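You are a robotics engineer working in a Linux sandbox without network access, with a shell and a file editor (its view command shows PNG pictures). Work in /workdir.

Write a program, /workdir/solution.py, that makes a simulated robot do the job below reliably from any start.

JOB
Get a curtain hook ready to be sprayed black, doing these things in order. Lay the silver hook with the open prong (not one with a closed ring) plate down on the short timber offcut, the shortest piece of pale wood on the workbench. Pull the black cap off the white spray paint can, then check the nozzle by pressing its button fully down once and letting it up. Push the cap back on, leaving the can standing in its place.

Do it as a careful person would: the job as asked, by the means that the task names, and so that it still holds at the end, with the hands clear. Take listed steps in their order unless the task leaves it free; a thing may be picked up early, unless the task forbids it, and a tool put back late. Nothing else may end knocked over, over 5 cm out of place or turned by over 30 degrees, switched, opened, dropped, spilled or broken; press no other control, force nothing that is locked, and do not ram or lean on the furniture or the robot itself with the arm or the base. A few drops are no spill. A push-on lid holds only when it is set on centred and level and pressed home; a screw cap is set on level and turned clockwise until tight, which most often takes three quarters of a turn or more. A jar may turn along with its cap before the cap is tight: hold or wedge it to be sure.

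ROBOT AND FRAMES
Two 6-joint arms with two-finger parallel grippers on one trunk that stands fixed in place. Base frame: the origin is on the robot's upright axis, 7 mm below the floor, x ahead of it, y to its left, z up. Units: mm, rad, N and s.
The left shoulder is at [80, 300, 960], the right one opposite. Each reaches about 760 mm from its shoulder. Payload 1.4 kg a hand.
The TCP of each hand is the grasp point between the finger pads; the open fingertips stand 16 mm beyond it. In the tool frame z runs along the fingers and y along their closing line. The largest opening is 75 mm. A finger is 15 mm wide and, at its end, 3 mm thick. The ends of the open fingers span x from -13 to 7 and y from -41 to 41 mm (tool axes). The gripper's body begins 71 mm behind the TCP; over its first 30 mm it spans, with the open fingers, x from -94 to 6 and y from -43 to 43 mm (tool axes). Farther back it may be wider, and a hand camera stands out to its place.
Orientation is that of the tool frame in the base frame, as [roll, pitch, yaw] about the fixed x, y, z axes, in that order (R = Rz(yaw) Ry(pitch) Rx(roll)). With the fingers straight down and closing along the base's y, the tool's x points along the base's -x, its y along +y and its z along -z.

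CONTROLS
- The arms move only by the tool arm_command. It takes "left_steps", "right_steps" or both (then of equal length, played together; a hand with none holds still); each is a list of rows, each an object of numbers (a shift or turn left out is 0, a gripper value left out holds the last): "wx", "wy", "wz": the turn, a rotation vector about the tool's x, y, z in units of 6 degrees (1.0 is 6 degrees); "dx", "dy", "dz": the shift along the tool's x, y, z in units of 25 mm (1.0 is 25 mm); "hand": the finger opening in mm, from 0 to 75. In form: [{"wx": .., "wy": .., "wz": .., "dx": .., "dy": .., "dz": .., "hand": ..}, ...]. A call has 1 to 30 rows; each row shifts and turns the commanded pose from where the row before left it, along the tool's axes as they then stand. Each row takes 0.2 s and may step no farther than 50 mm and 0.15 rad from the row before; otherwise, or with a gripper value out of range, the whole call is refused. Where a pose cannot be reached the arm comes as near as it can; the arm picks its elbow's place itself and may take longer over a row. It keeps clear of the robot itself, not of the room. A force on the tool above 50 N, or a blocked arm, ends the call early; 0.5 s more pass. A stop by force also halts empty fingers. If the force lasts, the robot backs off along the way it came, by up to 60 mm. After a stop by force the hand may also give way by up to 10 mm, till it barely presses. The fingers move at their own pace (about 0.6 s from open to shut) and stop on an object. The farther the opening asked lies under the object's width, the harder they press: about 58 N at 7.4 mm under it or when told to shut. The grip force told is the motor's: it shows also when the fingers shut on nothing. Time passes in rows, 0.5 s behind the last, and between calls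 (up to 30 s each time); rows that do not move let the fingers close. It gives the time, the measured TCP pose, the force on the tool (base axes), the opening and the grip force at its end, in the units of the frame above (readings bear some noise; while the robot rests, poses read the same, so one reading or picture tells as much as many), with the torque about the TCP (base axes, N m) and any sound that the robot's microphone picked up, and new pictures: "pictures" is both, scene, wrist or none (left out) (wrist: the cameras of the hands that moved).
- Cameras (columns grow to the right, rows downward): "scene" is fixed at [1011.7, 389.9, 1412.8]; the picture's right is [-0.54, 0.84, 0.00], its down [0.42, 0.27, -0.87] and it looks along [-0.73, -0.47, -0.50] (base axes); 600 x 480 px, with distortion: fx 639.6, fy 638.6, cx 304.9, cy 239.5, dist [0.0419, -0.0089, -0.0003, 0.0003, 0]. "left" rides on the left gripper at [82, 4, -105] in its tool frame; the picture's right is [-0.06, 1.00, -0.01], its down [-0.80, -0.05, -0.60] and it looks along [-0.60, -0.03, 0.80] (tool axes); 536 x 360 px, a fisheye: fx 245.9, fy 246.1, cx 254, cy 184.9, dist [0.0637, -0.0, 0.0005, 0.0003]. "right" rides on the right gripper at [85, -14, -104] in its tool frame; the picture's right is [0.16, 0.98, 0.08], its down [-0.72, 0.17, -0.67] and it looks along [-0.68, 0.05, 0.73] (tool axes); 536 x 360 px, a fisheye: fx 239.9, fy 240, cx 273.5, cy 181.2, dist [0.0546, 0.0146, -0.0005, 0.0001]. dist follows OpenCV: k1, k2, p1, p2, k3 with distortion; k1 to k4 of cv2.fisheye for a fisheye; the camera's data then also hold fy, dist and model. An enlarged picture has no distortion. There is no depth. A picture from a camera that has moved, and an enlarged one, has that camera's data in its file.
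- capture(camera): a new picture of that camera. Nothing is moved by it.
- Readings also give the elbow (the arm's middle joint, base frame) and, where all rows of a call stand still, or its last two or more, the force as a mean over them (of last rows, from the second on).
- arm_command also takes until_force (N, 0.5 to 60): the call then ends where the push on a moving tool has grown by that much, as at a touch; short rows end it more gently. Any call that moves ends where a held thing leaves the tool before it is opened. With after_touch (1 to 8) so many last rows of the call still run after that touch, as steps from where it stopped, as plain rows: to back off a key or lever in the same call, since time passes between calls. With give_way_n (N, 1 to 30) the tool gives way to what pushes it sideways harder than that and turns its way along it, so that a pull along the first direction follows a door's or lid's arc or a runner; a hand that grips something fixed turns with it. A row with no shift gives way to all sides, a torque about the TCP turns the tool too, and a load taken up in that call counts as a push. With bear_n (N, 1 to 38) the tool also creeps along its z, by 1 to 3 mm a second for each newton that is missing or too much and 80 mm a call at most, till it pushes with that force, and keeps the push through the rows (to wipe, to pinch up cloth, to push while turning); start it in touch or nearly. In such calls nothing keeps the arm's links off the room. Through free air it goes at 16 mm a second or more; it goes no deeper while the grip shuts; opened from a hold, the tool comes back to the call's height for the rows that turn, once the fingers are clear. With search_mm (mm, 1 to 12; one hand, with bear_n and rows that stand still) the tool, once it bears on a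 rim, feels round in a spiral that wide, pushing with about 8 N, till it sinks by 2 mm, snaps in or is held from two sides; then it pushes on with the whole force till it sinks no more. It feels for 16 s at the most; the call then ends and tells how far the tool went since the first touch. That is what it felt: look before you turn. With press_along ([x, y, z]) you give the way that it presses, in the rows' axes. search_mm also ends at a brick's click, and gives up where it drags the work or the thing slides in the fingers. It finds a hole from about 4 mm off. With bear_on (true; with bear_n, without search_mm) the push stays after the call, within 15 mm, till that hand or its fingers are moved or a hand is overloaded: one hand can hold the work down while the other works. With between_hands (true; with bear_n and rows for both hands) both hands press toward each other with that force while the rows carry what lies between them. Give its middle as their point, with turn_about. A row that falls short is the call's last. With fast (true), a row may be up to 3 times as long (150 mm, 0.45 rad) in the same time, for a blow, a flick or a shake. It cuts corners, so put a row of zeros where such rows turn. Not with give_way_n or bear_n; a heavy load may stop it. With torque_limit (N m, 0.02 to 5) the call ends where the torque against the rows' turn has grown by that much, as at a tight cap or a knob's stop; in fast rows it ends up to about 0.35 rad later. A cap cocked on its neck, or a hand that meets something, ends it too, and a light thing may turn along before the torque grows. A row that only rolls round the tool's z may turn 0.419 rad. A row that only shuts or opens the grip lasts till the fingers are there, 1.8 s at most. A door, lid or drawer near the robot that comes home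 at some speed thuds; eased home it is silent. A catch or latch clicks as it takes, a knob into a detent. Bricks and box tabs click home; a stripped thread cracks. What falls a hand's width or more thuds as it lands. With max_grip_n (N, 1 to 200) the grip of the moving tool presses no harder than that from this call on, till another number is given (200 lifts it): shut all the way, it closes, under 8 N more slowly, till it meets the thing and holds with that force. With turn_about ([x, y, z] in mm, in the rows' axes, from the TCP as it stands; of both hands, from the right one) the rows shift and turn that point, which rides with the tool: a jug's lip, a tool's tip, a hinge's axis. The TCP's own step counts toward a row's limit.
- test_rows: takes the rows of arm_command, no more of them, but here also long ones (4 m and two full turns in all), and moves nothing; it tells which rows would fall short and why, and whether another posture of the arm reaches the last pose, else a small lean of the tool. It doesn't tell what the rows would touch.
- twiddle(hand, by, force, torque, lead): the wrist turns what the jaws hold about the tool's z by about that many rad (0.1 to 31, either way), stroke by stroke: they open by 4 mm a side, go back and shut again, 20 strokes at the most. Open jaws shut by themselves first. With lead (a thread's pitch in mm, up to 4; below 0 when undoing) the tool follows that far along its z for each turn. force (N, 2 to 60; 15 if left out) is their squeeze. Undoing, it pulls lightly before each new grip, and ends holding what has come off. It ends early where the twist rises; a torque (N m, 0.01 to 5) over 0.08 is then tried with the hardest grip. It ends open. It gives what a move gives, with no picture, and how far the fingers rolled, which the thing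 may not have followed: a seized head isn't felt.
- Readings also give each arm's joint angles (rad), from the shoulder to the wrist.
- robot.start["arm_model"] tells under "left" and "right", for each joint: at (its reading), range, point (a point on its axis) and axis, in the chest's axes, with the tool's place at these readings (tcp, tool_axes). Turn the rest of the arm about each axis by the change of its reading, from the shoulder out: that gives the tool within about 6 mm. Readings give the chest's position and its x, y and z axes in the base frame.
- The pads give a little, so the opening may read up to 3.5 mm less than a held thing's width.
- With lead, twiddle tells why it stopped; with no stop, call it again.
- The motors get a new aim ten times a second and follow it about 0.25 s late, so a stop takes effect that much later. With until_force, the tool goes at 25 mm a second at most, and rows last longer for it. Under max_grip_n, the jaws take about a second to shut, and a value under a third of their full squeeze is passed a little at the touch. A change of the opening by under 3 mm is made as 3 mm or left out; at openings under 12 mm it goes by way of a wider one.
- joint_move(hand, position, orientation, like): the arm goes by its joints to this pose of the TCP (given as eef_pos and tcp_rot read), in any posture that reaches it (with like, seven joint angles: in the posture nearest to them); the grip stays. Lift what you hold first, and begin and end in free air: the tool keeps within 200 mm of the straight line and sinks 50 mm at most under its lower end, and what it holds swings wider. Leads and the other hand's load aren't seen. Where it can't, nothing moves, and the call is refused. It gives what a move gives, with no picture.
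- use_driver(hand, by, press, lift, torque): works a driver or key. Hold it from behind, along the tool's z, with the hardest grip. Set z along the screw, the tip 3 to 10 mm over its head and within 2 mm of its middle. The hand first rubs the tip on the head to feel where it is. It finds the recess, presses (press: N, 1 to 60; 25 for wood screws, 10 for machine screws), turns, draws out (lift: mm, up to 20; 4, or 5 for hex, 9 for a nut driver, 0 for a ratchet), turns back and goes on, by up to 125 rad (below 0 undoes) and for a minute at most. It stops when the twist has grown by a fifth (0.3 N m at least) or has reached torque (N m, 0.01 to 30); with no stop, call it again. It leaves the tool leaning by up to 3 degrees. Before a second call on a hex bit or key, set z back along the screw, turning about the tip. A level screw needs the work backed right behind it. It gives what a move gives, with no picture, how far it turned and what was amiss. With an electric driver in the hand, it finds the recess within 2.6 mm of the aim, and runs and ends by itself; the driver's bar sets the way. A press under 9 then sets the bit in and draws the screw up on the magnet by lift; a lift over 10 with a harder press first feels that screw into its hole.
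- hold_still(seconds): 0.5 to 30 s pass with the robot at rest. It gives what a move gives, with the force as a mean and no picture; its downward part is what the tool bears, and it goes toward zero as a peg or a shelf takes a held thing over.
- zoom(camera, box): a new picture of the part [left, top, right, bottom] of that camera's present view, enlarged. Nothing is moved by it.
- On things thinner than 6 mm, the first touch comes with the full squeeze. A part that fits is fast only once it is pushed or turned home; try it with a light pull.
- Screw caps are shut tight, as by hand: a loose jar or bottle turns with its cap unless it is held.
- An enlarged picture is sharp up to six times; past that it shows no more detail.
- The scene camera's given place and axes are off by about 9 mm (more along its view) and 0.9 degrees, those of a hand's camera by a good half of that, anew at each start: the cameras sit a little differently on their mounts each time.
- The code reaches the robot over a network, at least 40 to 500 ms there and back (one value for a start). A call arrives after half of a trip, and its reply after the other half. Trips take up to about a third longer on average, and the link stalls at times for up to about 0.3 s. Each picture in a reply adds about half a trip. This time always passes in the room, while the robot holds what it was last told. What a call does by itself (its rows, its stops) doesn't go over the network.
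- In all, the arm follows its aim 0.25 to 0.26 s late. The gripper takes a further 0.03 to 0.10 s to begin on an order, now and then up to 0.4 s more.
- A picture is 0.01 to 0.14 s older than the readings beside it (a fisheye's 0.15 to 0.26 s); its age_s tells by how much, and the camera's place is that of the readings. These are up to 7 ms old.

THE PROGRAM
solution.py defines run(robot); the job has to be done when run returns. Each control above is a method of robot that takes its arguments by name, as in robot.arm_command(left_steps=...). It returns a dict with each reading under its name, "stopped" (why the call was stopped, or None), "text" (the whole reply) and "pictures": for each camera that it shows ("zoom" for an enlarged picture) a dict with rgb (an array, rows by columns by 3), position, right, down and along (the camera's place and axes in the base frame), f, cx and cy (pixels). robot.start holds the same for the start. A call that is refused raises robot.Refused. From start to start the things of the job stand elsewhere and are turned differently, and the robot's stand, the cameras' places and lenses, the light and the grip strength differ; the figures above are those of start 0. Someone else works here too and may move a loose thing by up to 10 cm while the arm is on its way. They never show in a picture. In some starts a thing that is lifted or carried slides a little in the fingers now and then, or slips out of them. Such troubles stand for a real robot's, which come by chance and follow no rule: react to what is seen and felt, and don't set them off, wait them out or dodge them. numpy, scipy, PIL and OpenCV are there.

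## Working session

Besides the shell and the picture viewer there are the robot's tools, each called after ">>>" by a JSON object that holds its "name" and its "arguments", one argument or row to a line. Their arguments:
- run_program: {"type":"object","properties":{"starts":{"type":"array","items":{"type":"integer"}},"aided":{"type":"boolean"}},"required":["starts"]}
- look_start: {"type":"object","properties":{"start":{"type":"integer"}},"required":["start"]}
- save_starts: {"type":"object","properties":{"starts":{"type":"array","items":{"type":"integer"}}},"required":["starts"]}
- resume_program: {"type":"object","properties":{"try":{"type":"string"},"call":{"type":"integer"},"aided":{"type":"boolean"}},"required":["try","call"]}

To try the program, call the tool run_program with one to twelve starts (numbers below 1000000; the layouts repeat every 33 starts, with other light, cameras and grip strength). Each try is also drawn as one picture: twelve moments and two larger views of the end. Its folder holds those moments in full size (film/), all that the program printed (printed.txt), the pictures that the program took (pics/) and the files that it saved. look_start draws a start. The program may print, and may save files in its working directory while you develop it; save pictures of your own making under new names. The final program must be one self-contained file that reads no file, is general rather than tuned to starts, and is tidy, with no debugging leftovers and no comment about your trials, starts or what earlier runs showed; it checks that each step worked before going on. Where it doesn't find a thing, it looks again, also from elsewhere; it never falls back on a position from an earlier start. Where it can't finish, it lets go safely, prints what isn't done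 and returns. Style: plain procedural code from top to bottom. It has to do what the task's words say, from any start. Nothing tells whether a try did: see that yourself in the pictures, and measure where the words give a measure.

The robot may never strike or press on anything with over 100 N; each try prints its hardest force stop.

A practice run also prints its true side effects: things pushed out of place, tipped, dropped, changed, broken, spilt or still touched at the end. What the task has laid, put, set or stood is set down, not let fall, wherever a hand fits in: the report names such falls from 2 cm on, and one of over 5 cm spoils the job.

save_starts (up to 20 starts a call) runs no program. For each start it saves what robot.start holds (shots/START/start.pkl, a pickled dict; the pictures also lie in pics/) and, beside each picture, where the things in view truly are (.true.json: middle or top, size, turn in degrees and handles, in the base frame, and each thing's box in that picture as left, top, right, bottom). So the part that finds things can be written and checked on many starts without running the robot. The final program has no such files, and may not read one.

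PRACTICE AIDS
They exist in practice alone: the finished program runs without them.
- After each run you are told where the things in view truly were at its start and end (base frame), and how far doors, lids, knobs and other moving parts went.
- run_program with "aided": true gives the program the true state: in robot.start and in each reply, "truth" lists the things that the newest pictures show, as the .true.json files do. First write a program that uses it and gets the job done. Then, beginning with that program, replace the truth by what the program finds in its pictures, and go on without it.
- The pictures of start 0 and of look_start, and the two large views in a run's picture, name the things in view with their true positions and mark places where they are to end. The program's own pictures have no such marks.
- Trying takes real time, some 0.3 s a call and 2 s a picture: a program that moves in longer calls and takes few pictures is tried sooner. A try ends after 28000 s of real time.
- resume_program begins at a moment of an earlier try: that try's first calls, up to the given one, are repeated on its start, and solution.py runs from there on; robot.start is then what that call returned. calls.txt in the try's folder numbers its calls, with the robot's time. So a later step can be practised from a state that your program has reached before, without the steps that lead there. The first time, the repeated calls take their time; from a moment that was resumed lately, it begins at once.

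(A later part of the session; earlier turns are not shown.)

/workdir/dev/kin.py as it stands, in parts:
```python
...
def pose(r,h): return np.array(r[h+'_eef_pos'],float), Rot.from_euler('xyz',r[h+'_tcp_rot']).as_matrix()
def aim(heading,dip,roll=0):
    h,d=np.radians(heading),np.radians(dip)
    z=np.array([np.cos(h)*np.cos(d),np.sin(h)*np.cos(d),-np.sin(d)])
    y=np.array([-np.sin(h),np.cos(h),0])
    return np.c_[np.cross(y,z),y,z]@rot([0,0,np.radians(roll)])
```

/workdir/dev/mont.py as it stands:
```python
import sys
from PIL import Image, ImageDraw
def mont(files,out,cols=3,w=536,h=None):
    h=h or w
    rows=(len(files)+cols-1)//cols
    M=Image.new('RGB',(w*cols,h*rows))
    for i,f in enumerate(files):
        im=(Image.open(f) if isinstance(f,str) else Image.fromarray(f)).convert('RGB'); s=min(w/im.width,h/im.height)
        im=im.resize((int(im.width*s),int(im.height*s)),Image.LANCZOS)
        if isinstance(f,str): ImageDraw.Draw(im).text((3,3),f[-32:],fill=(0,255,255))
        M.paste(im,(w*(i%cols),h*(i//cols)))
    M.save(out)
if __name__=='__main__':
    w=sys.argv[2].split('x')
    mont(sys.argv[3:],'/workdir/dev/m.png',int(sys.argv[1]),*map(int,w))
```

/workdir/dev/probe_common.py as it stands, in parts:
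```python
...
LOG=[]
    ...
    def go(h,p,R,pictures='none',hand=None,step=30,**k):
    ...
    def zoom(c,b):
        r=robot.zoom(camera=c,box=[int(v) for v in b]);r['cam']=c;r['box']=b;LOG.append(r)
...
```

View /workdir/dev/m.png

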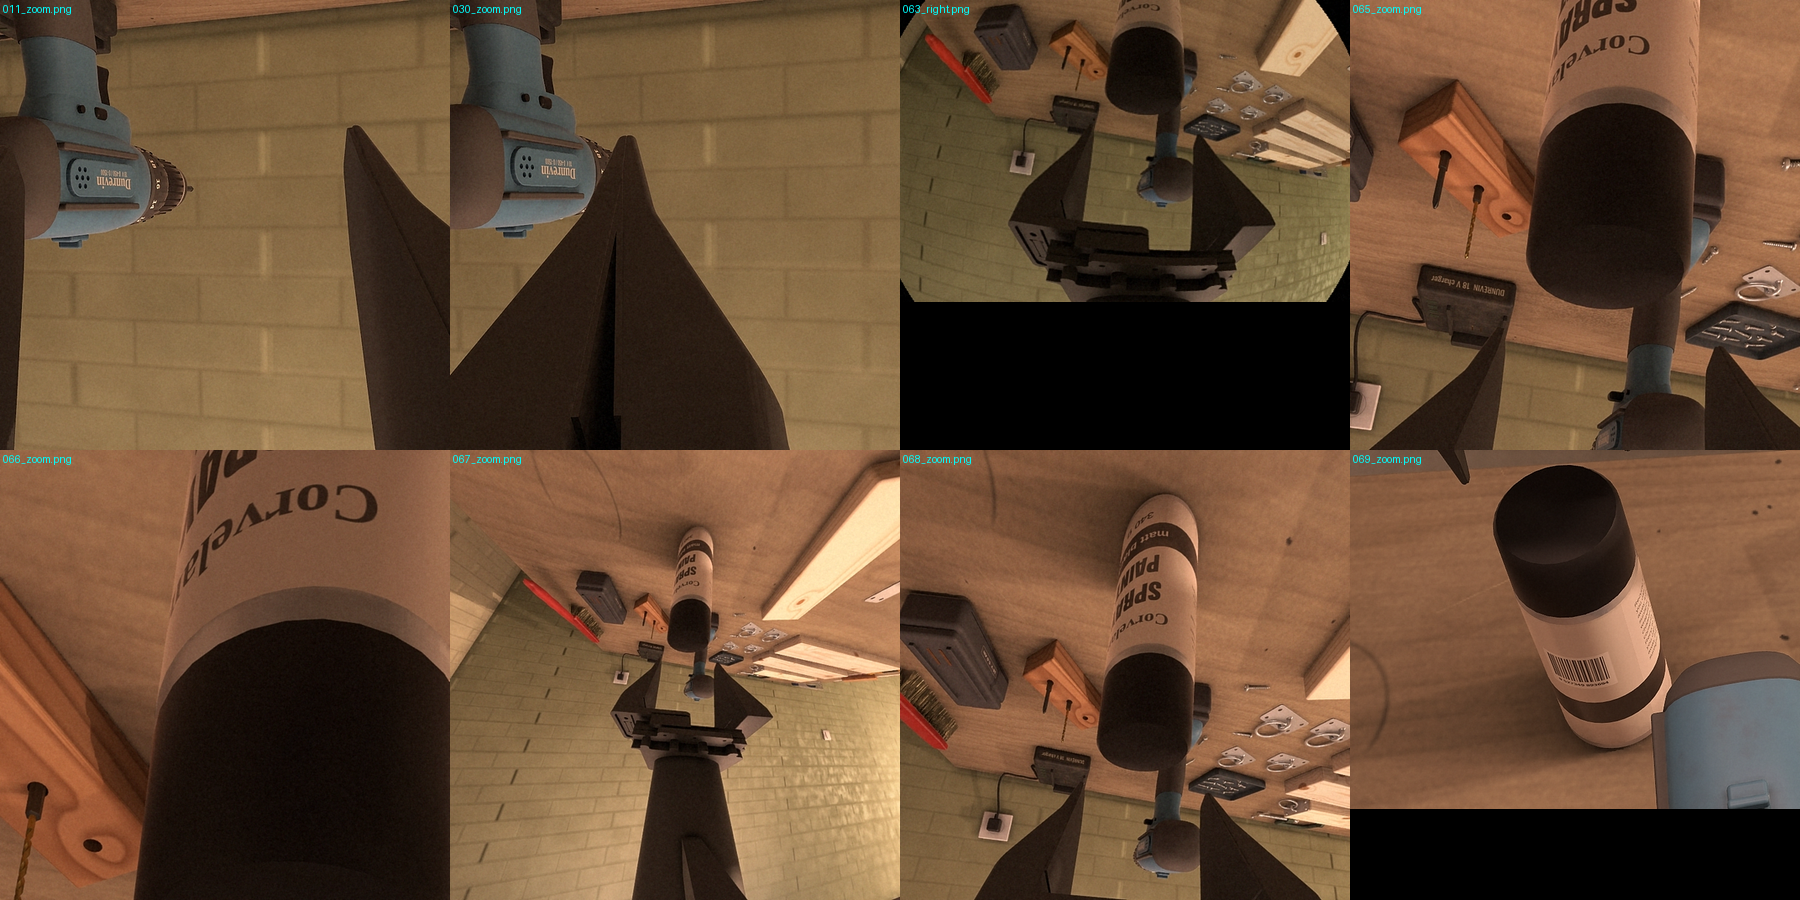

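```bash
cd /workdir; cat > dev/probe4.py <<'E'
def body(robot,go,zoom,szoom,M,cmd,Q):
    import builtins,io,sys
    sys.stdout=io.StringIO()
    LOG.append(robot.start)
    T={}
    def note(r):
        for t in r.get('truth',[]): T[(t['name'],tuple(np.round(np.array(t['centre'])/40)))]=t
    note(robot.start)
    def hz(c,pic,P,half):
        R=np.c_[pic['right'],pic['down'],pic['along']]
        X=(np.array(P)-pic['position'])@R; r=np.hypot(*X[:2]);t=np.arctan2(r,X[2]);k=pic['dist'];sc=t*(1+k[0]*t*t+k[1]*t**4)/r
        u,v=pic['cx']+pic['f']*X[0]*sc,pic['cy']+pic['fy']*X[1]*sc;w=pic['f']*half/np.linalg.norm(X)
        if 40<u<496 and 5<v<340: zoom(c,[max(0,u-w),max(0,v-w),min(536,u+w),min(360,v+w)])
    for h,sg in(('left',1),('right',-1)):
        p,R=cmd[h];hd=np.degrees(np.arctan2(-R[1,0],-R[0,0]))
        go(h,[p[0],p[1],950],aim(hd,86))
        go(h,[p[0],p[1],1060],aim(hd,60 if p[0]>450 else 72))
    for h,sg in(('left',1),('right',-1)):
        for i,(x,y,hd,dip) in enumerate(((350,400,5,70),(410,300,0,64),(370,110,-20,66),(340,200,-10,70))):
            r=go(h,[x,sg*y,1080],aim(sg*hd,dip),'wrist');note(r);pic=r['pictures'][h]
            p,R=pose(r,h)
            if i in(0,2): hz(h,pic,p-R[:,2]*5,65);LOG[-1]['what']='fingers'
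            for t in list(T.values()):
                if (h,i,t['name']) in(('left',3,'open hook'),('left',3,'timber offcut'),('right',3,'spray paint can')):
                    n=len(LOG);hz(h,pic,t['centre'],{'o':85,'t':140,'s':140}[t['name'][0]])
                    if len(LOG)>n: LOG[-1]['what']=t['name']
            if (h,i)==('left',3):
                rh=sorted([t['centre'] for t in T.values() if t['name']=='ring hook']);hz(h,pic,rh[0],85);LOG[-1]['what']='ring hook'
    LOG.append(robot.capture(camera='scene'))
E
cat dev/kin.py dev/probe_common.py dev/probe4.py > solution.py
```

```text
(no output)
```

>>> {"name": "run_program", "arguments": {
  "starts": [0,1,2,7,8,12],
  "aided": true
}}

```text
start 0: the program ran to its end; ended at 30 s after 21 calls; force stops 0; side effects: none; picture: runs/007_start0/film.png
truly, at the start (base frame, mm): open hook middle [466.0, 198.0, 830.0], turned -19.0 degrees; timber offcut middle [560.0, -21.0, 826.0], turned -163.0 degrees; spray paint can middle [550.0, -151.0, 896.0], turned 59.0 degrees; glue bottle middle [575.0, 297.0, 894.0], turned 168.0 degrees; spray can cap middle [550.0, -151.0, 990.0], turned 59.0 degrees; pilot bit middle [710.0, -304.0, 864.0], turned -58.0 degrees; bit block middle [710.0, -304.0, 824.0], turned -58.0 degrees; long driver bit middle [731.0, -338.0, 854.0], turned -58.0 degrees; ring hook middle [733.0, 194.0, 817.0], turned -22.0 degrees; hook ring middle [742.0, 214.0, 812.0], turned to -7.0 degrees (shut -7.0, open 187.0); ring hook middle [724.0, 90.0, 817.0], turned -80.0 degrees; hook ring middle [746.0, 93.0, 812.0], turned to -7.0 degrees (shut -7.0, open 187.0); two-by-four middle [726.0, 562.0, 826.0], turned -87.0 degrees; drill battery middle [785.0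, -90.0, 836.0], turned -82.0 degrees
truly, at the end (base frame, mm): open hook middle [466.0, 198.0, 830.0], turned -19.0 degrees; timber offcut middle [560.0, -21.0, 826.0], turned -163.0 degrees; spray paint can middle [550.0, -151.0, 896.0], turned 59.0 degrees; spray can cap middle [550.0, -151.0, 990.0], turned 59.0 degrees; glue bottle middle [575.0, 297.0, 894.0], turned 168.0 degrees; pilot bit middle [710.0, -304.0, 864.0], turned -58.0 degrees
truly, parts that move: hook ring turns from -7 (shut) to 187 (open) degrees: -7 at the start, -7 to -7 on the way, -7 at the end; hook ring turns from -7 (shut) to 187 (open) degrees: -7 at the start, -7 to -7 on the way, -7 at the end; hook ring turns from -7 (shut) to 187 (open) degrees: -7 at the start, -7 to -7 on the way, -7 at the end

start 1: the program ran to its end; ended at 25 s after 21 calls; force stops 0; side effects: none; picture: runs/007_start1/film.png
truly, at the start (base frame, mm): open hook middle [625.0, 193.0, 817.0], turned -83.0 degrees; timber offcut middle [500.0, 132.0, 812.0], turned -50.0 degrees; spray paint can middle [593.0, -194.0, 883.0], turned -44.0 degrees; glue bottle middle [566.0, -390.0, 881.0], turned 175.0 degrees; spray can cap middle [593.0, -194.0, 976.0], turned -44.0 degrees; ring hook middle [699.0, 247.0, 804.0], turned -72.0 degrees; hook ring middle [721.0, 254.0, 799.0], turned to -7.0 degrees (shut -7.0, open 187.0); ring hook middle [702.0, 142.0, 804.0], turned -136.0 degrees; wood screw middle [652.0, 55.0, 797.0], turned -18.0 degrees; hook ring middle [718.0, 126.0, 799.0], turned to -7.0 degrees (shut -7.0, open 187.0); drill battery middle [785.0, -355.0, 823.0], turned -116.0 degrees; pilot bit middle [795.0, -183.0, 851.0], turned -57.0 degrees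; bit block middle [795.0, -183.0, 810.0], turned -57.0 degrees; two-by-four middle [663.0, 616.0, 812.0], turned -82.0 degrees; ring hook middle [806.0, 272.0, 804.0], turned -37.0 degrees; wood screw middle [735.0, 54.0, 797.0], turned 155.0 degrees
truly, at the end (base frame, mm): open hook middle [625.0, 193.0, 817.0], turned -83.0 degrees; timber offcut middle [500.0, 132.0, 812.0], turned -50.0 degrees; spray paint can middle [593.0, -194.0, 883.0], turned -44.0 degrees; spray can cap middle [593.0, -194.0, 976.0], turned -44.0 degrees; glue bottle middle [566.0, -390.0, 881.0], turned 175.0 degrees; wood screw middle [652.0, 55.0, 797.0], turned -18.0 degrees
truly, parts that move: hook ring turns from -7 (shut) to 187 (open) degrees: -7 at the start, -7 to -7 on the way, -7 at the end; hook ring turns from -7 (shut) to 187 (open) degrees: -7 at the start, -7 to -7 on the way, -7 at the end; hook ring turns from -7 (shut) to 187 (open) degrees: -7 at the start, -7 to -7 on the way, -7 at the end; blue drill speed switch slides from 0 (shut) to 13 (open) mm: 0 at the start, 0 to 0 on the way, 0 at the end; blue drill direction switch slides from -5 (shut) to 5 (open) mm: 5 at the start, 5 to 5 on the way, 5 at the end

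start 2: the program ran to its end; ended at 32 s after 21 calls; force stops 0; side effects: none; picture: runs/007_start2/film.png
truly, at the start (base frame, mm): open hook middle [524.0, 284.0, 825.0], turned 127.0 degrees; timber offcut middle [592.0, 20.0, 820.0], turned -116.0 degrees; spray paint can middle [534.0, -165.0, 891.0], turned 169.0 degrees; glue bottle middle [579.0, -418.0, 889.0], turned 100.0 degrees; spray can cap middle [534.0, -165.0, 984.0], turned 169.0 degrees; long driver bit middle [717.0, -255.0, 849.0], turned -100.0 degrees; pilot bit middle [724.0, -216.0, 859.0], turned -100.0 degrees; bit block middle [724.0, -216.0, 818.0], turned -100.0 degrees; two-by-four middle [696.0, 622.0, 820.0], turned -84.0 degrees; drill battery middle [784.0, -356.0, 831.0], turned -55.0 degrees
truly, at the end (base frame, mm): open hook middle [524.0, 284.0, 825.0], turned 127.0 degrees; timber offcut middle [592.0, 20.0, 820.0], turned -116.0 degrees; spray paint can middle [534.0, -165.0, 891.0], turned 169.0 degrees; spray can cap middle [534.0, -165.0, 984.0], turned 169.0 degrees; glue bottle middle [579.0, -418.0, 889.0], turned 100.0 degrees; pilot bit middle [724.0, -216.0, 859.0], turned -100.0 degrees; long driver bit middle [717.0, -255.0, 849.0], turned -100.0 degrees
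truly, parts that move: hook ring turns from -7 (shut) to 187 (open) degrees: -7 at the start, -7 to -7 on the way, -7 at the end; blue drill speed switch slides from 0 (shut) to 13 (open) mm: 0 at the start, 0 to 0 on the way, 0 at the end

start 7: the program ran to its end; ended at 27 s after 21 calls; force stops 0; side effects: none; picture: runs/007_start7/film.png
truly, at the start (base frame, mm): open hook middle [489.0, 254.0, 829.0], turned 126.0 degrees; timber offcut middle [529.0, 53.0, 825.0], turned -156.0 degrees; spray paint can middle [650.0, -119.0, 896.0], turned -83.0 degrees; glue bottle middle [610.0, 386.0, 894.0], turned 167.0 degrees; long driver bit middle [706.0, -246.0, 854.0], turned -115.0 degrees; ring hook middle [704.0, 260.0, 817.0], turned -22.0 degrees; hook ring middle [712.0, 281.0, 812.0], turned to -7.0 degrees (shut -7.0, open 187.0); spray can cap middle [650.0, -119.0, 989.0], turned -83.0 degrees; pilot bit middle [723.0, -210.0, 864.0], turned -115.0 degrees; bit block middle [723.0, -210.0, 823.0], turned -115.0 degrees; ring hook middle [723.0, 152.0, 817.0], turned -136.0 degrees; hook ring middle [739.0, 136.0, 812.0], turned to -7.0 degrees (shut -7.0, open 187.0); wood screw middle [705.0, 55.0, 809.0], turned 10.0 degrees; drill battery middle [809.0, -274.0, 836.0], turned -37.0 degrees; wood screw middle [774.0, 93.0, 809.0], turned 136.0 degrees; two-by-four middle [697.0, 626.0, 825.0], turned -84.0 degrees
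truly, at the end (base frame, mm): open hook middle [489.0, 254.0, 829.0], turned 126.0 degrees; timber offcut middle [529.0, 53.0, 825.0], turned -156.0 degrees; spray paint can middle [650.0, -119.0, 896.0], turned -83.0 degrees; spray can cap middle [650.0, -119.0, 989.0], turned -83.0 degrees; glue bottle middle [610.0, 386.0, 894.0], turned 167.0 degrees; long driver bit middle [706.0, -246.0, 854.0], turned -115.0 degrees; pilot bit middle [723.0, -210.0, 864.0], turned -115.0 degrees
truly, parts that move: hook ring turns from -7 (shut) to 187 (open) degrees: -7 at the start, -7 to -7 on the way, -7 at the end; hook ring turns from -7 (shut) to 187 (open) degrees: -7 at the start, -7 to -7 on the way, -7 at the end; hook ring turns from -7 (shut) to 187 (open) degrees: -7 at the start, -7 to -7 on the way, -7 at the end; blue drill speed switch slides from 0 (shut) to 13 (open) mm: 0 at the start, 0 to 0 on the way, 0 at the end

start 8: the program ran to its end; ended at 27 s after 21 calls; force stops 0; side effects: none; picture: runs/007_start8/film.png
truly, at the start (base frame, mm): open hook middle [410.0, 211.0, 818.0], turned -54.0 degrees; timber offcut middle [509.0, 158.0, 813.0], turned -105.0 degrees; spray paint can middle [484.0, -78.0, 884.0], turned 15.0 degrees; glue bottle middle [467.0, -287.0, 882.0], turned -73.0 degrees; ring hook middle [623.0, 220.0, 805.0], turned -84.0 degrees; hook ring middle [645.0, 223.0, 800.0], turned to -7.0 degrees (shut -7.0, open 187.0); spray can cap middle [484.0, -78.0, 977.0], turned 15.0 degrees; ring hook middle [644.0, 138.0, 805.0], turned -140.0 degrees; wood screw middle [599.0, 32.0, 798.0], turned 23.0 degrees; ring hook middle [729.0, 235.0, 805.0], turned -127.0 degrees; hook ring middle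 [747.0, 222.0, 800.0], turned to -7.0 degrees (shut -7.0, open 187.0); two-by-four middle [615.0, 590.0, 813.0], turned -85.0 degrees; pilot bit middle [688.0, -206.0, 852.0], turned -54.0 degrees; bit block middle [688.0, -206.0, 811.0], turned -54.0 degrees
truly, at the end (base frame, mm): open hook middle [410.0, 211.0, 818.0], turned -54.0 degrees; timber offcut middle [509.0, 158.0, 813.0], turned -105.0 degrees; spray paint can middle [484.0, -78.0, 884.0], turned 15.0 degrees; spray can cap middle [484.0, -78.0, 977.0], turned 15.0 degrees; glue bottle middle [467.0, -287.0, 882.0], turned -73.0 degrees; blue drill speed switch middle [711.0, -57.0, 1070.0], slid to 0.0 (shut 0.0, open 13.0); blue cordless drill middle [703.0, -59.0, 961.0], turned -80.0 degrees; ring hook middle [623.0, 220.0, 805.0], turned -84.0 degrees; hook ring middle [645.0, 223.0, 800.0], turned to -7.0 degrees (shut -7.0, open 187.0); ring hook middle [644.0, 138.0, 805.0], turned -140.0 degrees; wood screw middle [599.0, 32.0, 798.0], turned 23.0 degrees; pilot bit middle [688.0, -206.0, 852.0], turned -54.0 degrees; hook ring middle [658.0, 121.0, 800.0], turned to -7.0 degrees (shut -7.0, open 187.0); blue drill trigger middle [739.0, -52.0, 969.0], slid to -0.0 (shut 0.0, open 9.0); bit block middle [688.0, -206.0, 811.0], turned -54.0 degrees
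truly, parts that move: hook ring turns from -7 (shut) to 187 (open) degrees: -7 at the start, -7 to -7 on the way, -7 at the end; hook ring turns from -7 (shut) to 187 (open) degrees: -7 at the start, -7 to -7 on the way, -7 at the end; hook ring turns from -7 (shut) to 187 (open) degrees: -7 at the start, -7 to -7 on the way, -7 at the end; hook ring turns from -7 (shut) to 187 (open) degrees: -7 at the start, -7 to -7 on the way, -7 at the end; blue drill speed switch slides from 0 (shut) to 13 (open) mm: 0 at the start, 0 to 0 on the way, 0 at the end; blue drill direction switch slides from -5 (shut) to 5 (open) mm: 5 at the start, 5 to 5 on the way, 5 at the end; blue drill trigger slides from 0 (shut) to 9 (open) mm: -0 at the start, -0 to -0 on the way, -0 at the end; blue drill lamp switch slides from 0 (shut) to 13 (open) mm: 0 at the start, 0 to 0 on the way, 0 at the end

start 12: the program ran to its end; ended at 23 s after 21 calls; force stops 0; side effects: none; picture: runs/007_start12/film.png
truly, at the start (base frame, mm): open hook middle [583.0, 76.0, 823.0], turned -31.0 degrees; timber offcut middle [537.0, -43.0, 819.0], turned -172.0 degrees; spray paint can middle [556.0, -262.0, 889.0], turned 14.0 degrees; spray can cap middle [556.0, -262.0, 983.0], turned 14.0 degrees; glue bottle middle [533.0, -452.0, 887.0], turned -170.0 degrees; long driver bit middle [691.0, -383.0, 847.0], turned -104.0 degrees; pilot bit middle [701.0, -344.0, 857.0], turned -104.0 degrees; bit block middle [701.0, -344.0, 817.0], turned -104.0 degrees; ring hook middle [741.0, 128.0, 810.0], turned -90.0 degrees; drill battery middle [763.0, -161.0, 830.0], turned -88.0 degrees; wood screw middle [724.0, -76.0, 803.0], turned 43.0 degrees; hook ring middle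 [764.0, 128.0, 806.0], turned to -7.0 degrees (shut -7.0, open 187.0); blue cordless drill middle [774.0, -161.0, 967.0], turned -88.0 degrees; blue drill direction switch middle [788.0, -165.0, 997.0], slid to 5.0 (shut -5.0, open 5.0); blue drill lamp switch middle [805.0, -153.0, 881.0], slid to 0.0 (shut 0.0, open 13.0); two-by-four middle [782.0, 493.0, 819.0], turned -93.0 degrees
truly, at the end (base frame, mm): open hook middle [583.0, 76.0, 823.0], turned -31.0 degrees; timber offcut middle [537.0, -43.0, 819.0], turned -172.0 degrees; spray paint can middle [556.0, -262.0, 889.0], turned 14.0 degrees; spray can cap middle [556.0, -262.0, 983.0], turned 14.0 degrees; glue bottle middle [533.0, -452.0, 887.0], turned -170.0 degrees; blue cordless drill middle [774.0, -161.0, 967.0], turned -88.0 degrees; blue drill speed switch middle [781.0, -161.0, 1076.0], slid to 0.0 (shut 0.0, open 13.0)
truly, parts that move: hook ring turns from -7 (shut) to 187 (open) degrees: -7 at the start, -7 to -7 on the way, -7 at the end; blue drill direction switch slides from -5 (shut) to 5 (open) mm: 5 at the start, 5 to 5 on the way, 5 at the end; blue drill lamp switch slides from 0 (shut) to 13 (open) mm: 0 at the start, 0 to 0 on the way, 0 at the end; blue drill trigger slides from 0 (shut) to 9 (open) mm: -0 at the start, -0 to -0 on the way, -0 at the end; blue drill speed switch slides from 0 (shut) to 13 (open) mm: 0 at the start, 0 to 0 on the way, 0 at the end
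```

```bash
ls /workdir/runs; df -h /workdir | tail -1
```

```text
003_start0
005_start4
006_start4
007_start0
007_start1
007_start12
007_start2
007_start7
007_start8
/dev/vda        252G  1.7G   80G   3% /
```

```bash
cd /workdir
python3 - <<'E'
import sys,pickle; sys.path.insert(0,'/workdir/dev')
from mont import mont
L=pickle.load(open('runs/007_start8/log.pkl','rb'))
mont([p['rgb'] for r in L[1:] for k,p in r['pictures'].items() if k in('left','right')]+[r['pictures']['zoom']['rgb'] for r in L if r.get('what') not in(None,'fingers')],'dev/m.png',3,536,360)
E
```

```text
(no output)
```

View /workdir/dev/m.png

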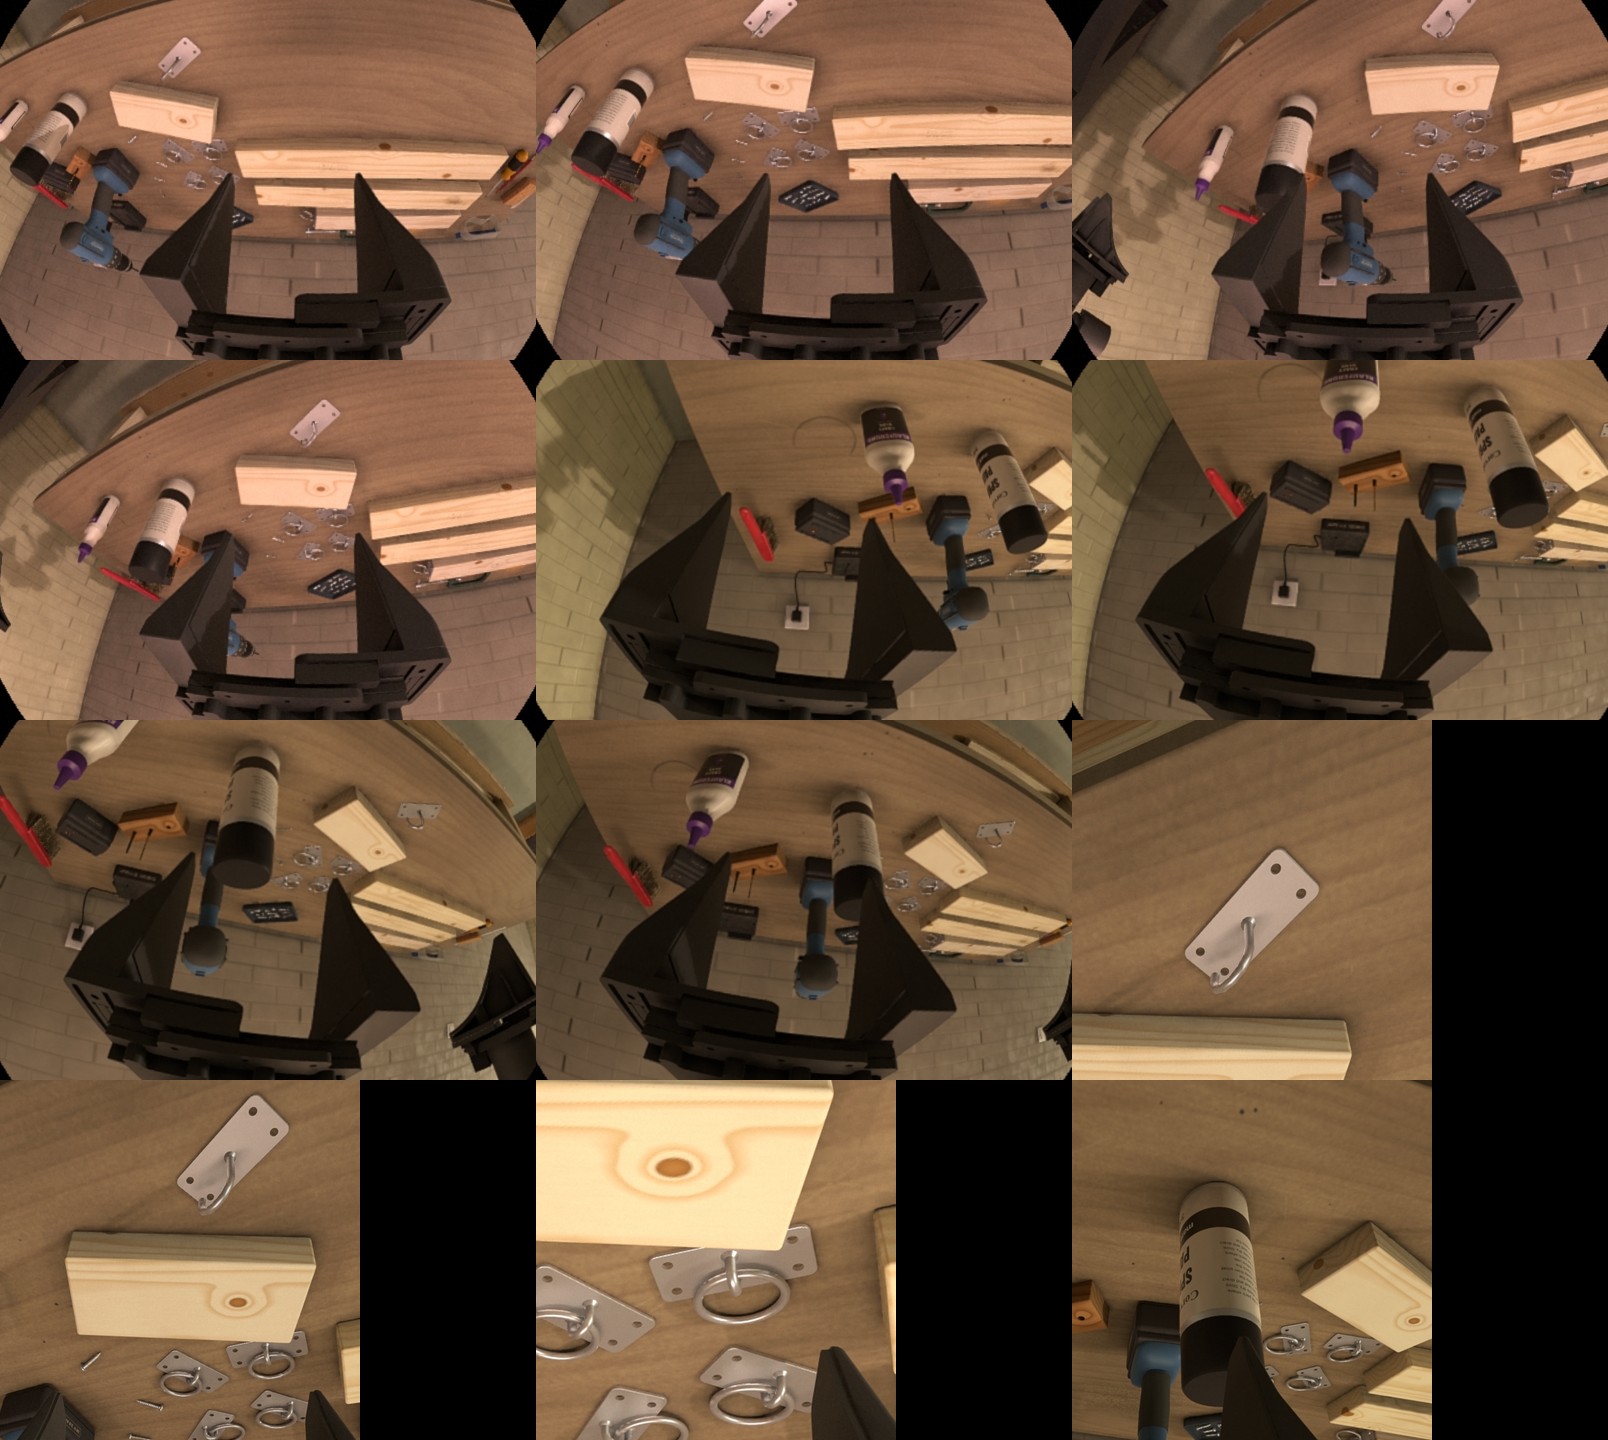

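```bash
mkdir -p /workdir/src; cd /workdir; cat > src/10_geometry.py <<'E'
# ---------------------------------------------------------------- geometry

def rot(vector):
    return cv2.Rodrigues(np.array(vector, float))[0]


def rotvec(matrix):
    return Rotation.from_matrix(matrix).as_rotvec()


def unit(vectors):
    return vectors / (np.linalg.norm(vectors, axis=-1, keepdims=True) + 1e-12)


def frame(position, axes=np.eye(3)):
    pose = np.eye(4)
    pose[:3, :3], pose[:3, 3] = axes, position
    return pose


def apply(pose, points):
    return np.asarray(points, float) @ pose[:3, :3].T + pose[:3, 3]


def shifted(pose, shift):
    return frame(pose[:3, 3] + shift, pose[:3, :3])


def nudged(pose, change):
    """The pose shifted by change[:3] and turned about itself by change[3:6]."""
    return frame(pose[:3, 3] + change[:3], rot(change[3:6]) @ pose[:3, :3])


def difference(goal, pose):
    return np.r_[goal[:3, 3] - pose[:3, 3], rotvec(goal[:3, :3] @ pose[:3, :3].T)]


def flat_pose(x, y, z, yaw=0.0):
    return frame([x, y, z], rot([0, 0, yaw]))


def yaw_of(pose):
    return np.arctan2(pose[1, 0], pose[0, 0])


def tilt_of(pose):
    return np.degrees(np.arccos(np.clip(pose[2, 2], -1, 1)))


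def turn_between(a, b):
    """The shortest rotation that takes direction a to direction b."""
    axis = np.cross(a, b)
    return rot(unit(axis) * np.arctan2(np.linalg.norm(axis), np.dot(a, b)))


def aim(heading, dip):
    """Tool axes for a compass heading and a dip (degrees), closing line level."""
    return rot([0, 0, np.radians(heading)]) @ rot([0, np.radians(90 + dip), 0])


def grid(*axes):
    return np.stack(np.meshgrid(*axes, indexing="ij"), -1).astype(float)


def forward(arm, joints):
    """Tool pose, Jacobian and joint places for the joint angles."""
    turn, shift, axes, places = np.eye(3), np.zeros(3), [], []
    for axis, point, angle in zip(arm.axes, arm.points, joints - arm.zero):
        axes.append(turn @ axis)
        places.append(turn @ point + shift)
        step = rot(axis * angle)
        turn, shift = turn @ step, shift + turn @ (point - step @ point)
    pose, axes, places = frame(shift, turn) @ arm.tool, np.array(axes), np.array(places)
    return pose, np.r_[np.cross(axes, pose[:3, 3] - places).T, axes.T], places


def inverse(arm, pose, joints, margin=0.0):
    """Joint angles for the pose, or None if it lies out of reach."""
    weight = np.array([1, 1, 1, 200, 200, 200.0])
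    low, high = arm.limits[:, 0] + margin, arm.limits[:, 1] - margin
    for _ in range(25):
        reached, jacobian, _ = forward(arm, joints)
        error, jacobian = difference(pose, reached) * weight, jacobian * weight[:, None]
        if np.linalg.norm(error) < 0.02:
            return joints
        step = np.linalg.solve(jacobian.T @ jacobian + 4 * np.eye(6), jacobian.T @ error)
        joints = np.clip(joints + step / max(1, abs(step).max() / 0.4), low, high)
    return None


def read_pose(arm, reply):
    return frame(reply[arm.name + "_eef_pos"], Rotation.from_euler("xyz", reply[arm.name + "_tcp_rot"]).as_matrix())


def make_arm(start, name):
    model, used = start["arm_model"][name], [0, 1, 3, 4, 5, 6]
    chest = frame(start["chest position"], np.array(start["chest axes"]).T)
    arm = Record(name=name, used=used, side=1 if name == "left" else -1)
    arm.zero, arm.limits = np.array(model["at"])[used], np.array(model["range"])[used]
    arm.axes = unit(np.array(model["axis"])[used]) @ chest[:3, :3].T
    arm.points = apply(chest, np.array(model["point"])[used])
    arm.tool = chest @ frame(model["tcp"], rot(rotvec(np.array(model["tool_axes"]).T)))
    arm.mount = np.linalg.inv(read_pose(arm, start)) @ camera_pose(start["pictures"][name])
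    arm.offset = np.zeros(6)
    take_readings(arm, start)
    arm.order = arm.joints.copy()
    return arm


def take_readings(arm, reply):
    coarse = np.array(reply[arm.name + "_joint angles"])[arm.used]
    fine = inverse(arm, read_pose(arm, reply), coarse, -0.2)
    arm.joints = coarse if fine is None else fine
    arm.gap = reply[arm.name + "_finger_gap"]
    arm.force = np.array(reply.get(arm.name + "_mean force", reply[arm.name + "_contact_force"]))


def tool_pose(arm):
    """Where the tool truly is, going by the readings and the calibration."""
    return forward(arm, arm.joints + arm.offset)[0]


# ---------------------------------------------------------------- pictures

def camera_pose(picture):
    return frame(picture["position"], rot(rotvec(np.c_[picture["right"], picture["down"], picture["along"]])))


def make_view(picture, arm=None):
    """A picture with its lens and its best known pose. Colours are kept as logarithms."""
    view = Record(arm=arm, rgb=np.asarray(picture["rgb"], np.uint8), model=picture.get("model"), dist=picture.get("dist"))
    view.focal = np.array([picture["f"], picture.get("fy", picture["f"])])
    view.centre = np.array([picture["cx"], picture["cy"]])
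    view.log = np.log(cv2.GaussianBlur(view.rgb.astype(np.float32), (0, 0), 0.7) + 12)
    view.pose = camera_pose(picture)
    if arm is not None:
        view.joints, view.gap, view.pose = arm.joints.copy(), arm.gap, tool_pose(arm) @ arm.mount
    view.clear = clear_pixels(view)
    return view


def lens(view, points):
    """Pixels of points that are given in the camera's own axes."""
    xy, z = points[..., :2], points[..., 2:]
    if view.model == "fisheye":
        radius = np.linalg.norm(xy, axis=-1, keepdims=True) + 1e-9
        angle = np.arctan2(radius, z)
        xy = xy / radius * angle * np.polyval(np.r_[view.dist[::-1], 1], np.minimum(angle, 1.4) ** 2)
    else:
        xy = np.where(z > 1, xy / np.maximum(z, 1), 50.0)
        if view.dist is not None:
            square = np.minimum((xy ** 2).sum(-1, keepdims=True), 1)
            xy = xy * (1 + view.dist[0] * square + view.dist[1] * square ** 2)
    return xy * view.focal + view.centre


def project(view, points):
    return lens(view, (points - view.pose[:3, 3]) @ view.pose[:3, :3])


def pixel_rays(view, pixels):
    """Unit rays of a hand camera's pixels, in the camera's own axes."""
    xy = (pixels - view.centre) / view.focal
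    radius = np.linalg.norm(xy, axis=-1, keepdims=True) + 1e-9
    angle = np.arctan(radius)
    if view.model == "fisheye":
        for _ in range(8):
            angle = radius / np.polyval(np.r_[view.dist[::-1], 1], angle ** 2)
    return np.concatenate([xy / radius * np.sin(angle), np.cos(angle)], -1)


def sample(image, pixels):
    """Image values at an array of pixels; zero outside the picture."""
    flat = np.clip(pixels.reshape(-1, 2), -9, 9999).astype(np.float32)
    padded = np.r_[flat, np.zeros((-len(flat) % 1024, 2), np.float32)].reshape(-1, 1024, 2)
    values = cv2.remap(image, padded, None, cv2.INTER_LINEAR)
    return values.reshape((-1,) + image.shape[2:])[:len(flat)].reshape(pixels.shape[:-1] + image.shape[2:])


def clear_pixels(view):
    """1 where the picture shows the room, 0 on the camera's own hand and the lens's rim."""
    clear = np.ones(view.rgb.shape[:2], np.float32)
    if view.arm is not None:
        parts = [grid([-95, -65, -35, -5, 8], np.linspace(-70, 70, 9), [-68, -130]).reshape(-1, 3)]
        for side in (-1, 1):
            slices = [grid([low, 7], side * (view.gap / 2 + np.array([0, thick])), [z]).reshape(-1, 3)
                      for z, low, thick in FINGER]
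            parts += [np.r_[a, b] for a, b in zip(slices, slices[1:])]
        for part in parts:
            points = apply(np.linalg.inv(view.arm.mount), part)
            pixels = lens(view, points[points[:, 2] > 5])
            cv2.fillConvexPoly(clear, cv2.convexHull(np.round(pixels).astype(np.int32)), 0)
    if view.model == "fisheye":
        clear[cv2.blur(view.rgb.max(2), (3, 3)) < 4] = 0
    return cv2.erode(clear, np.ones((7, 7)), borderValue=0)


E
cat > src/00_head.py <<'E'
"""Lay the open curtain hook on the timber offcut, then uncap, test and recap the spray can."""
from types import SimpleNamespace as Record

import cv2
import numpy as np
from scipy import ndimage
from scipy.optimize import least_squares
from scipy.spatial import cKDTree
from scipy.spatial.transform import Rotation

UP = np.array([0.0, 0.0, 1.0])

# Slices of a finger from its tip to its root: tool z, lowest tool x, thickness.
FINGER = [(16, -8, 3), (-12, -37, 8), (-35, -58, 16), (-60, -94, 26), (-70, -94, 26)]


E
cat > dev/lib.py <<'E'
import glob,sys,pickle,json,os
sys.path.insert(0,'/workdir/dev')
from mont import mont
for _f in sorted(glob.glob('/workdir/src/*.py')): exec(compile(open(_f).read(),_f,'exec'))
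np.set_printoptions(precision=2,suppress=True,linewidth=200)
def survey(path):
    L=pickle.load(open(path+'/log.pkl','rb'));s=L[0]
    A={h:make_arm(s,h) for h in('left','right')};V=[];Z=[];T={}
    for r in L:
        for t in r.get('truth',[]): T[(t['name'],tuple(np.round(np.array(t['centre'])/10)))]=t
    for r in L[1:]:
        if 'left_eef_pos' in r:
            for a in A.values(): take_readings(a,r)
        for k,p in r['pictures'].items():
            if k in A: V.append(make_view(p,A[k]))
            elif k=='zoom': v=make_view(p,A.get(r['cam']));v.what=r.get('what');Z.append(v)
            else: S=make_view(p)
    return A,V,Z,S,list(T.values())
def dots(im,px,c=(0,255,0),r=0,s=1):
    for u,v in px.reshape(-1,2):
        if abs(u)<5000 and abs(v)<5000: cv2.circle(im,(int(round((u+.5)*s-.5)),int(round((v+.5)*s-.5))),r,c,-1)
    return im
E
cat > dev/t1.py <<'E'
from lib import *
ims=[]
for p in sorted(glob.glob('/workdir/runs/007*'))[:2]:
    A,V,Z,S,T=survey(p)
    for a in A.values():
        z=[v for v in Z if v.what=='fingers' and v.arm is a]
        im=(255*(np.maximum(z[0].rgb,z[1].rgb)/255.)**.6).astype('u1')
        for side in(-1,1):
            for (z0,l0,t0),(z1,l1,t1) in zip(FINGER,FINGER[1:]):
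                for A0,B0,c in(((l0,side*37.5,z0),(l1,side*37.5,z1),(0,255,0)),((6,side*37.5,z0),(6,side*37.5,z1),(255,0,0)),((6,side*(37.5+t0),z0),(6,side*(37.5+t1),z1),(0,255,255))):
                    dots(im,lens(z[0],apply(np.linalg.inv(a.mount),np.linspace(A0,B0,8))),c,1)
        ims.append(im[130:]);print(a.mount[:3,3])
mont(ims,'/workdir/dev/m.png',2,750,570)
E
cd dev; python3 t1.py
```

```text
[  81.21    3.54 -103.93]
[  85.52  -13.38 -104.39]
[  78.37   13.06 -102.96]
[  83.22   -2.65 -100.84]
```

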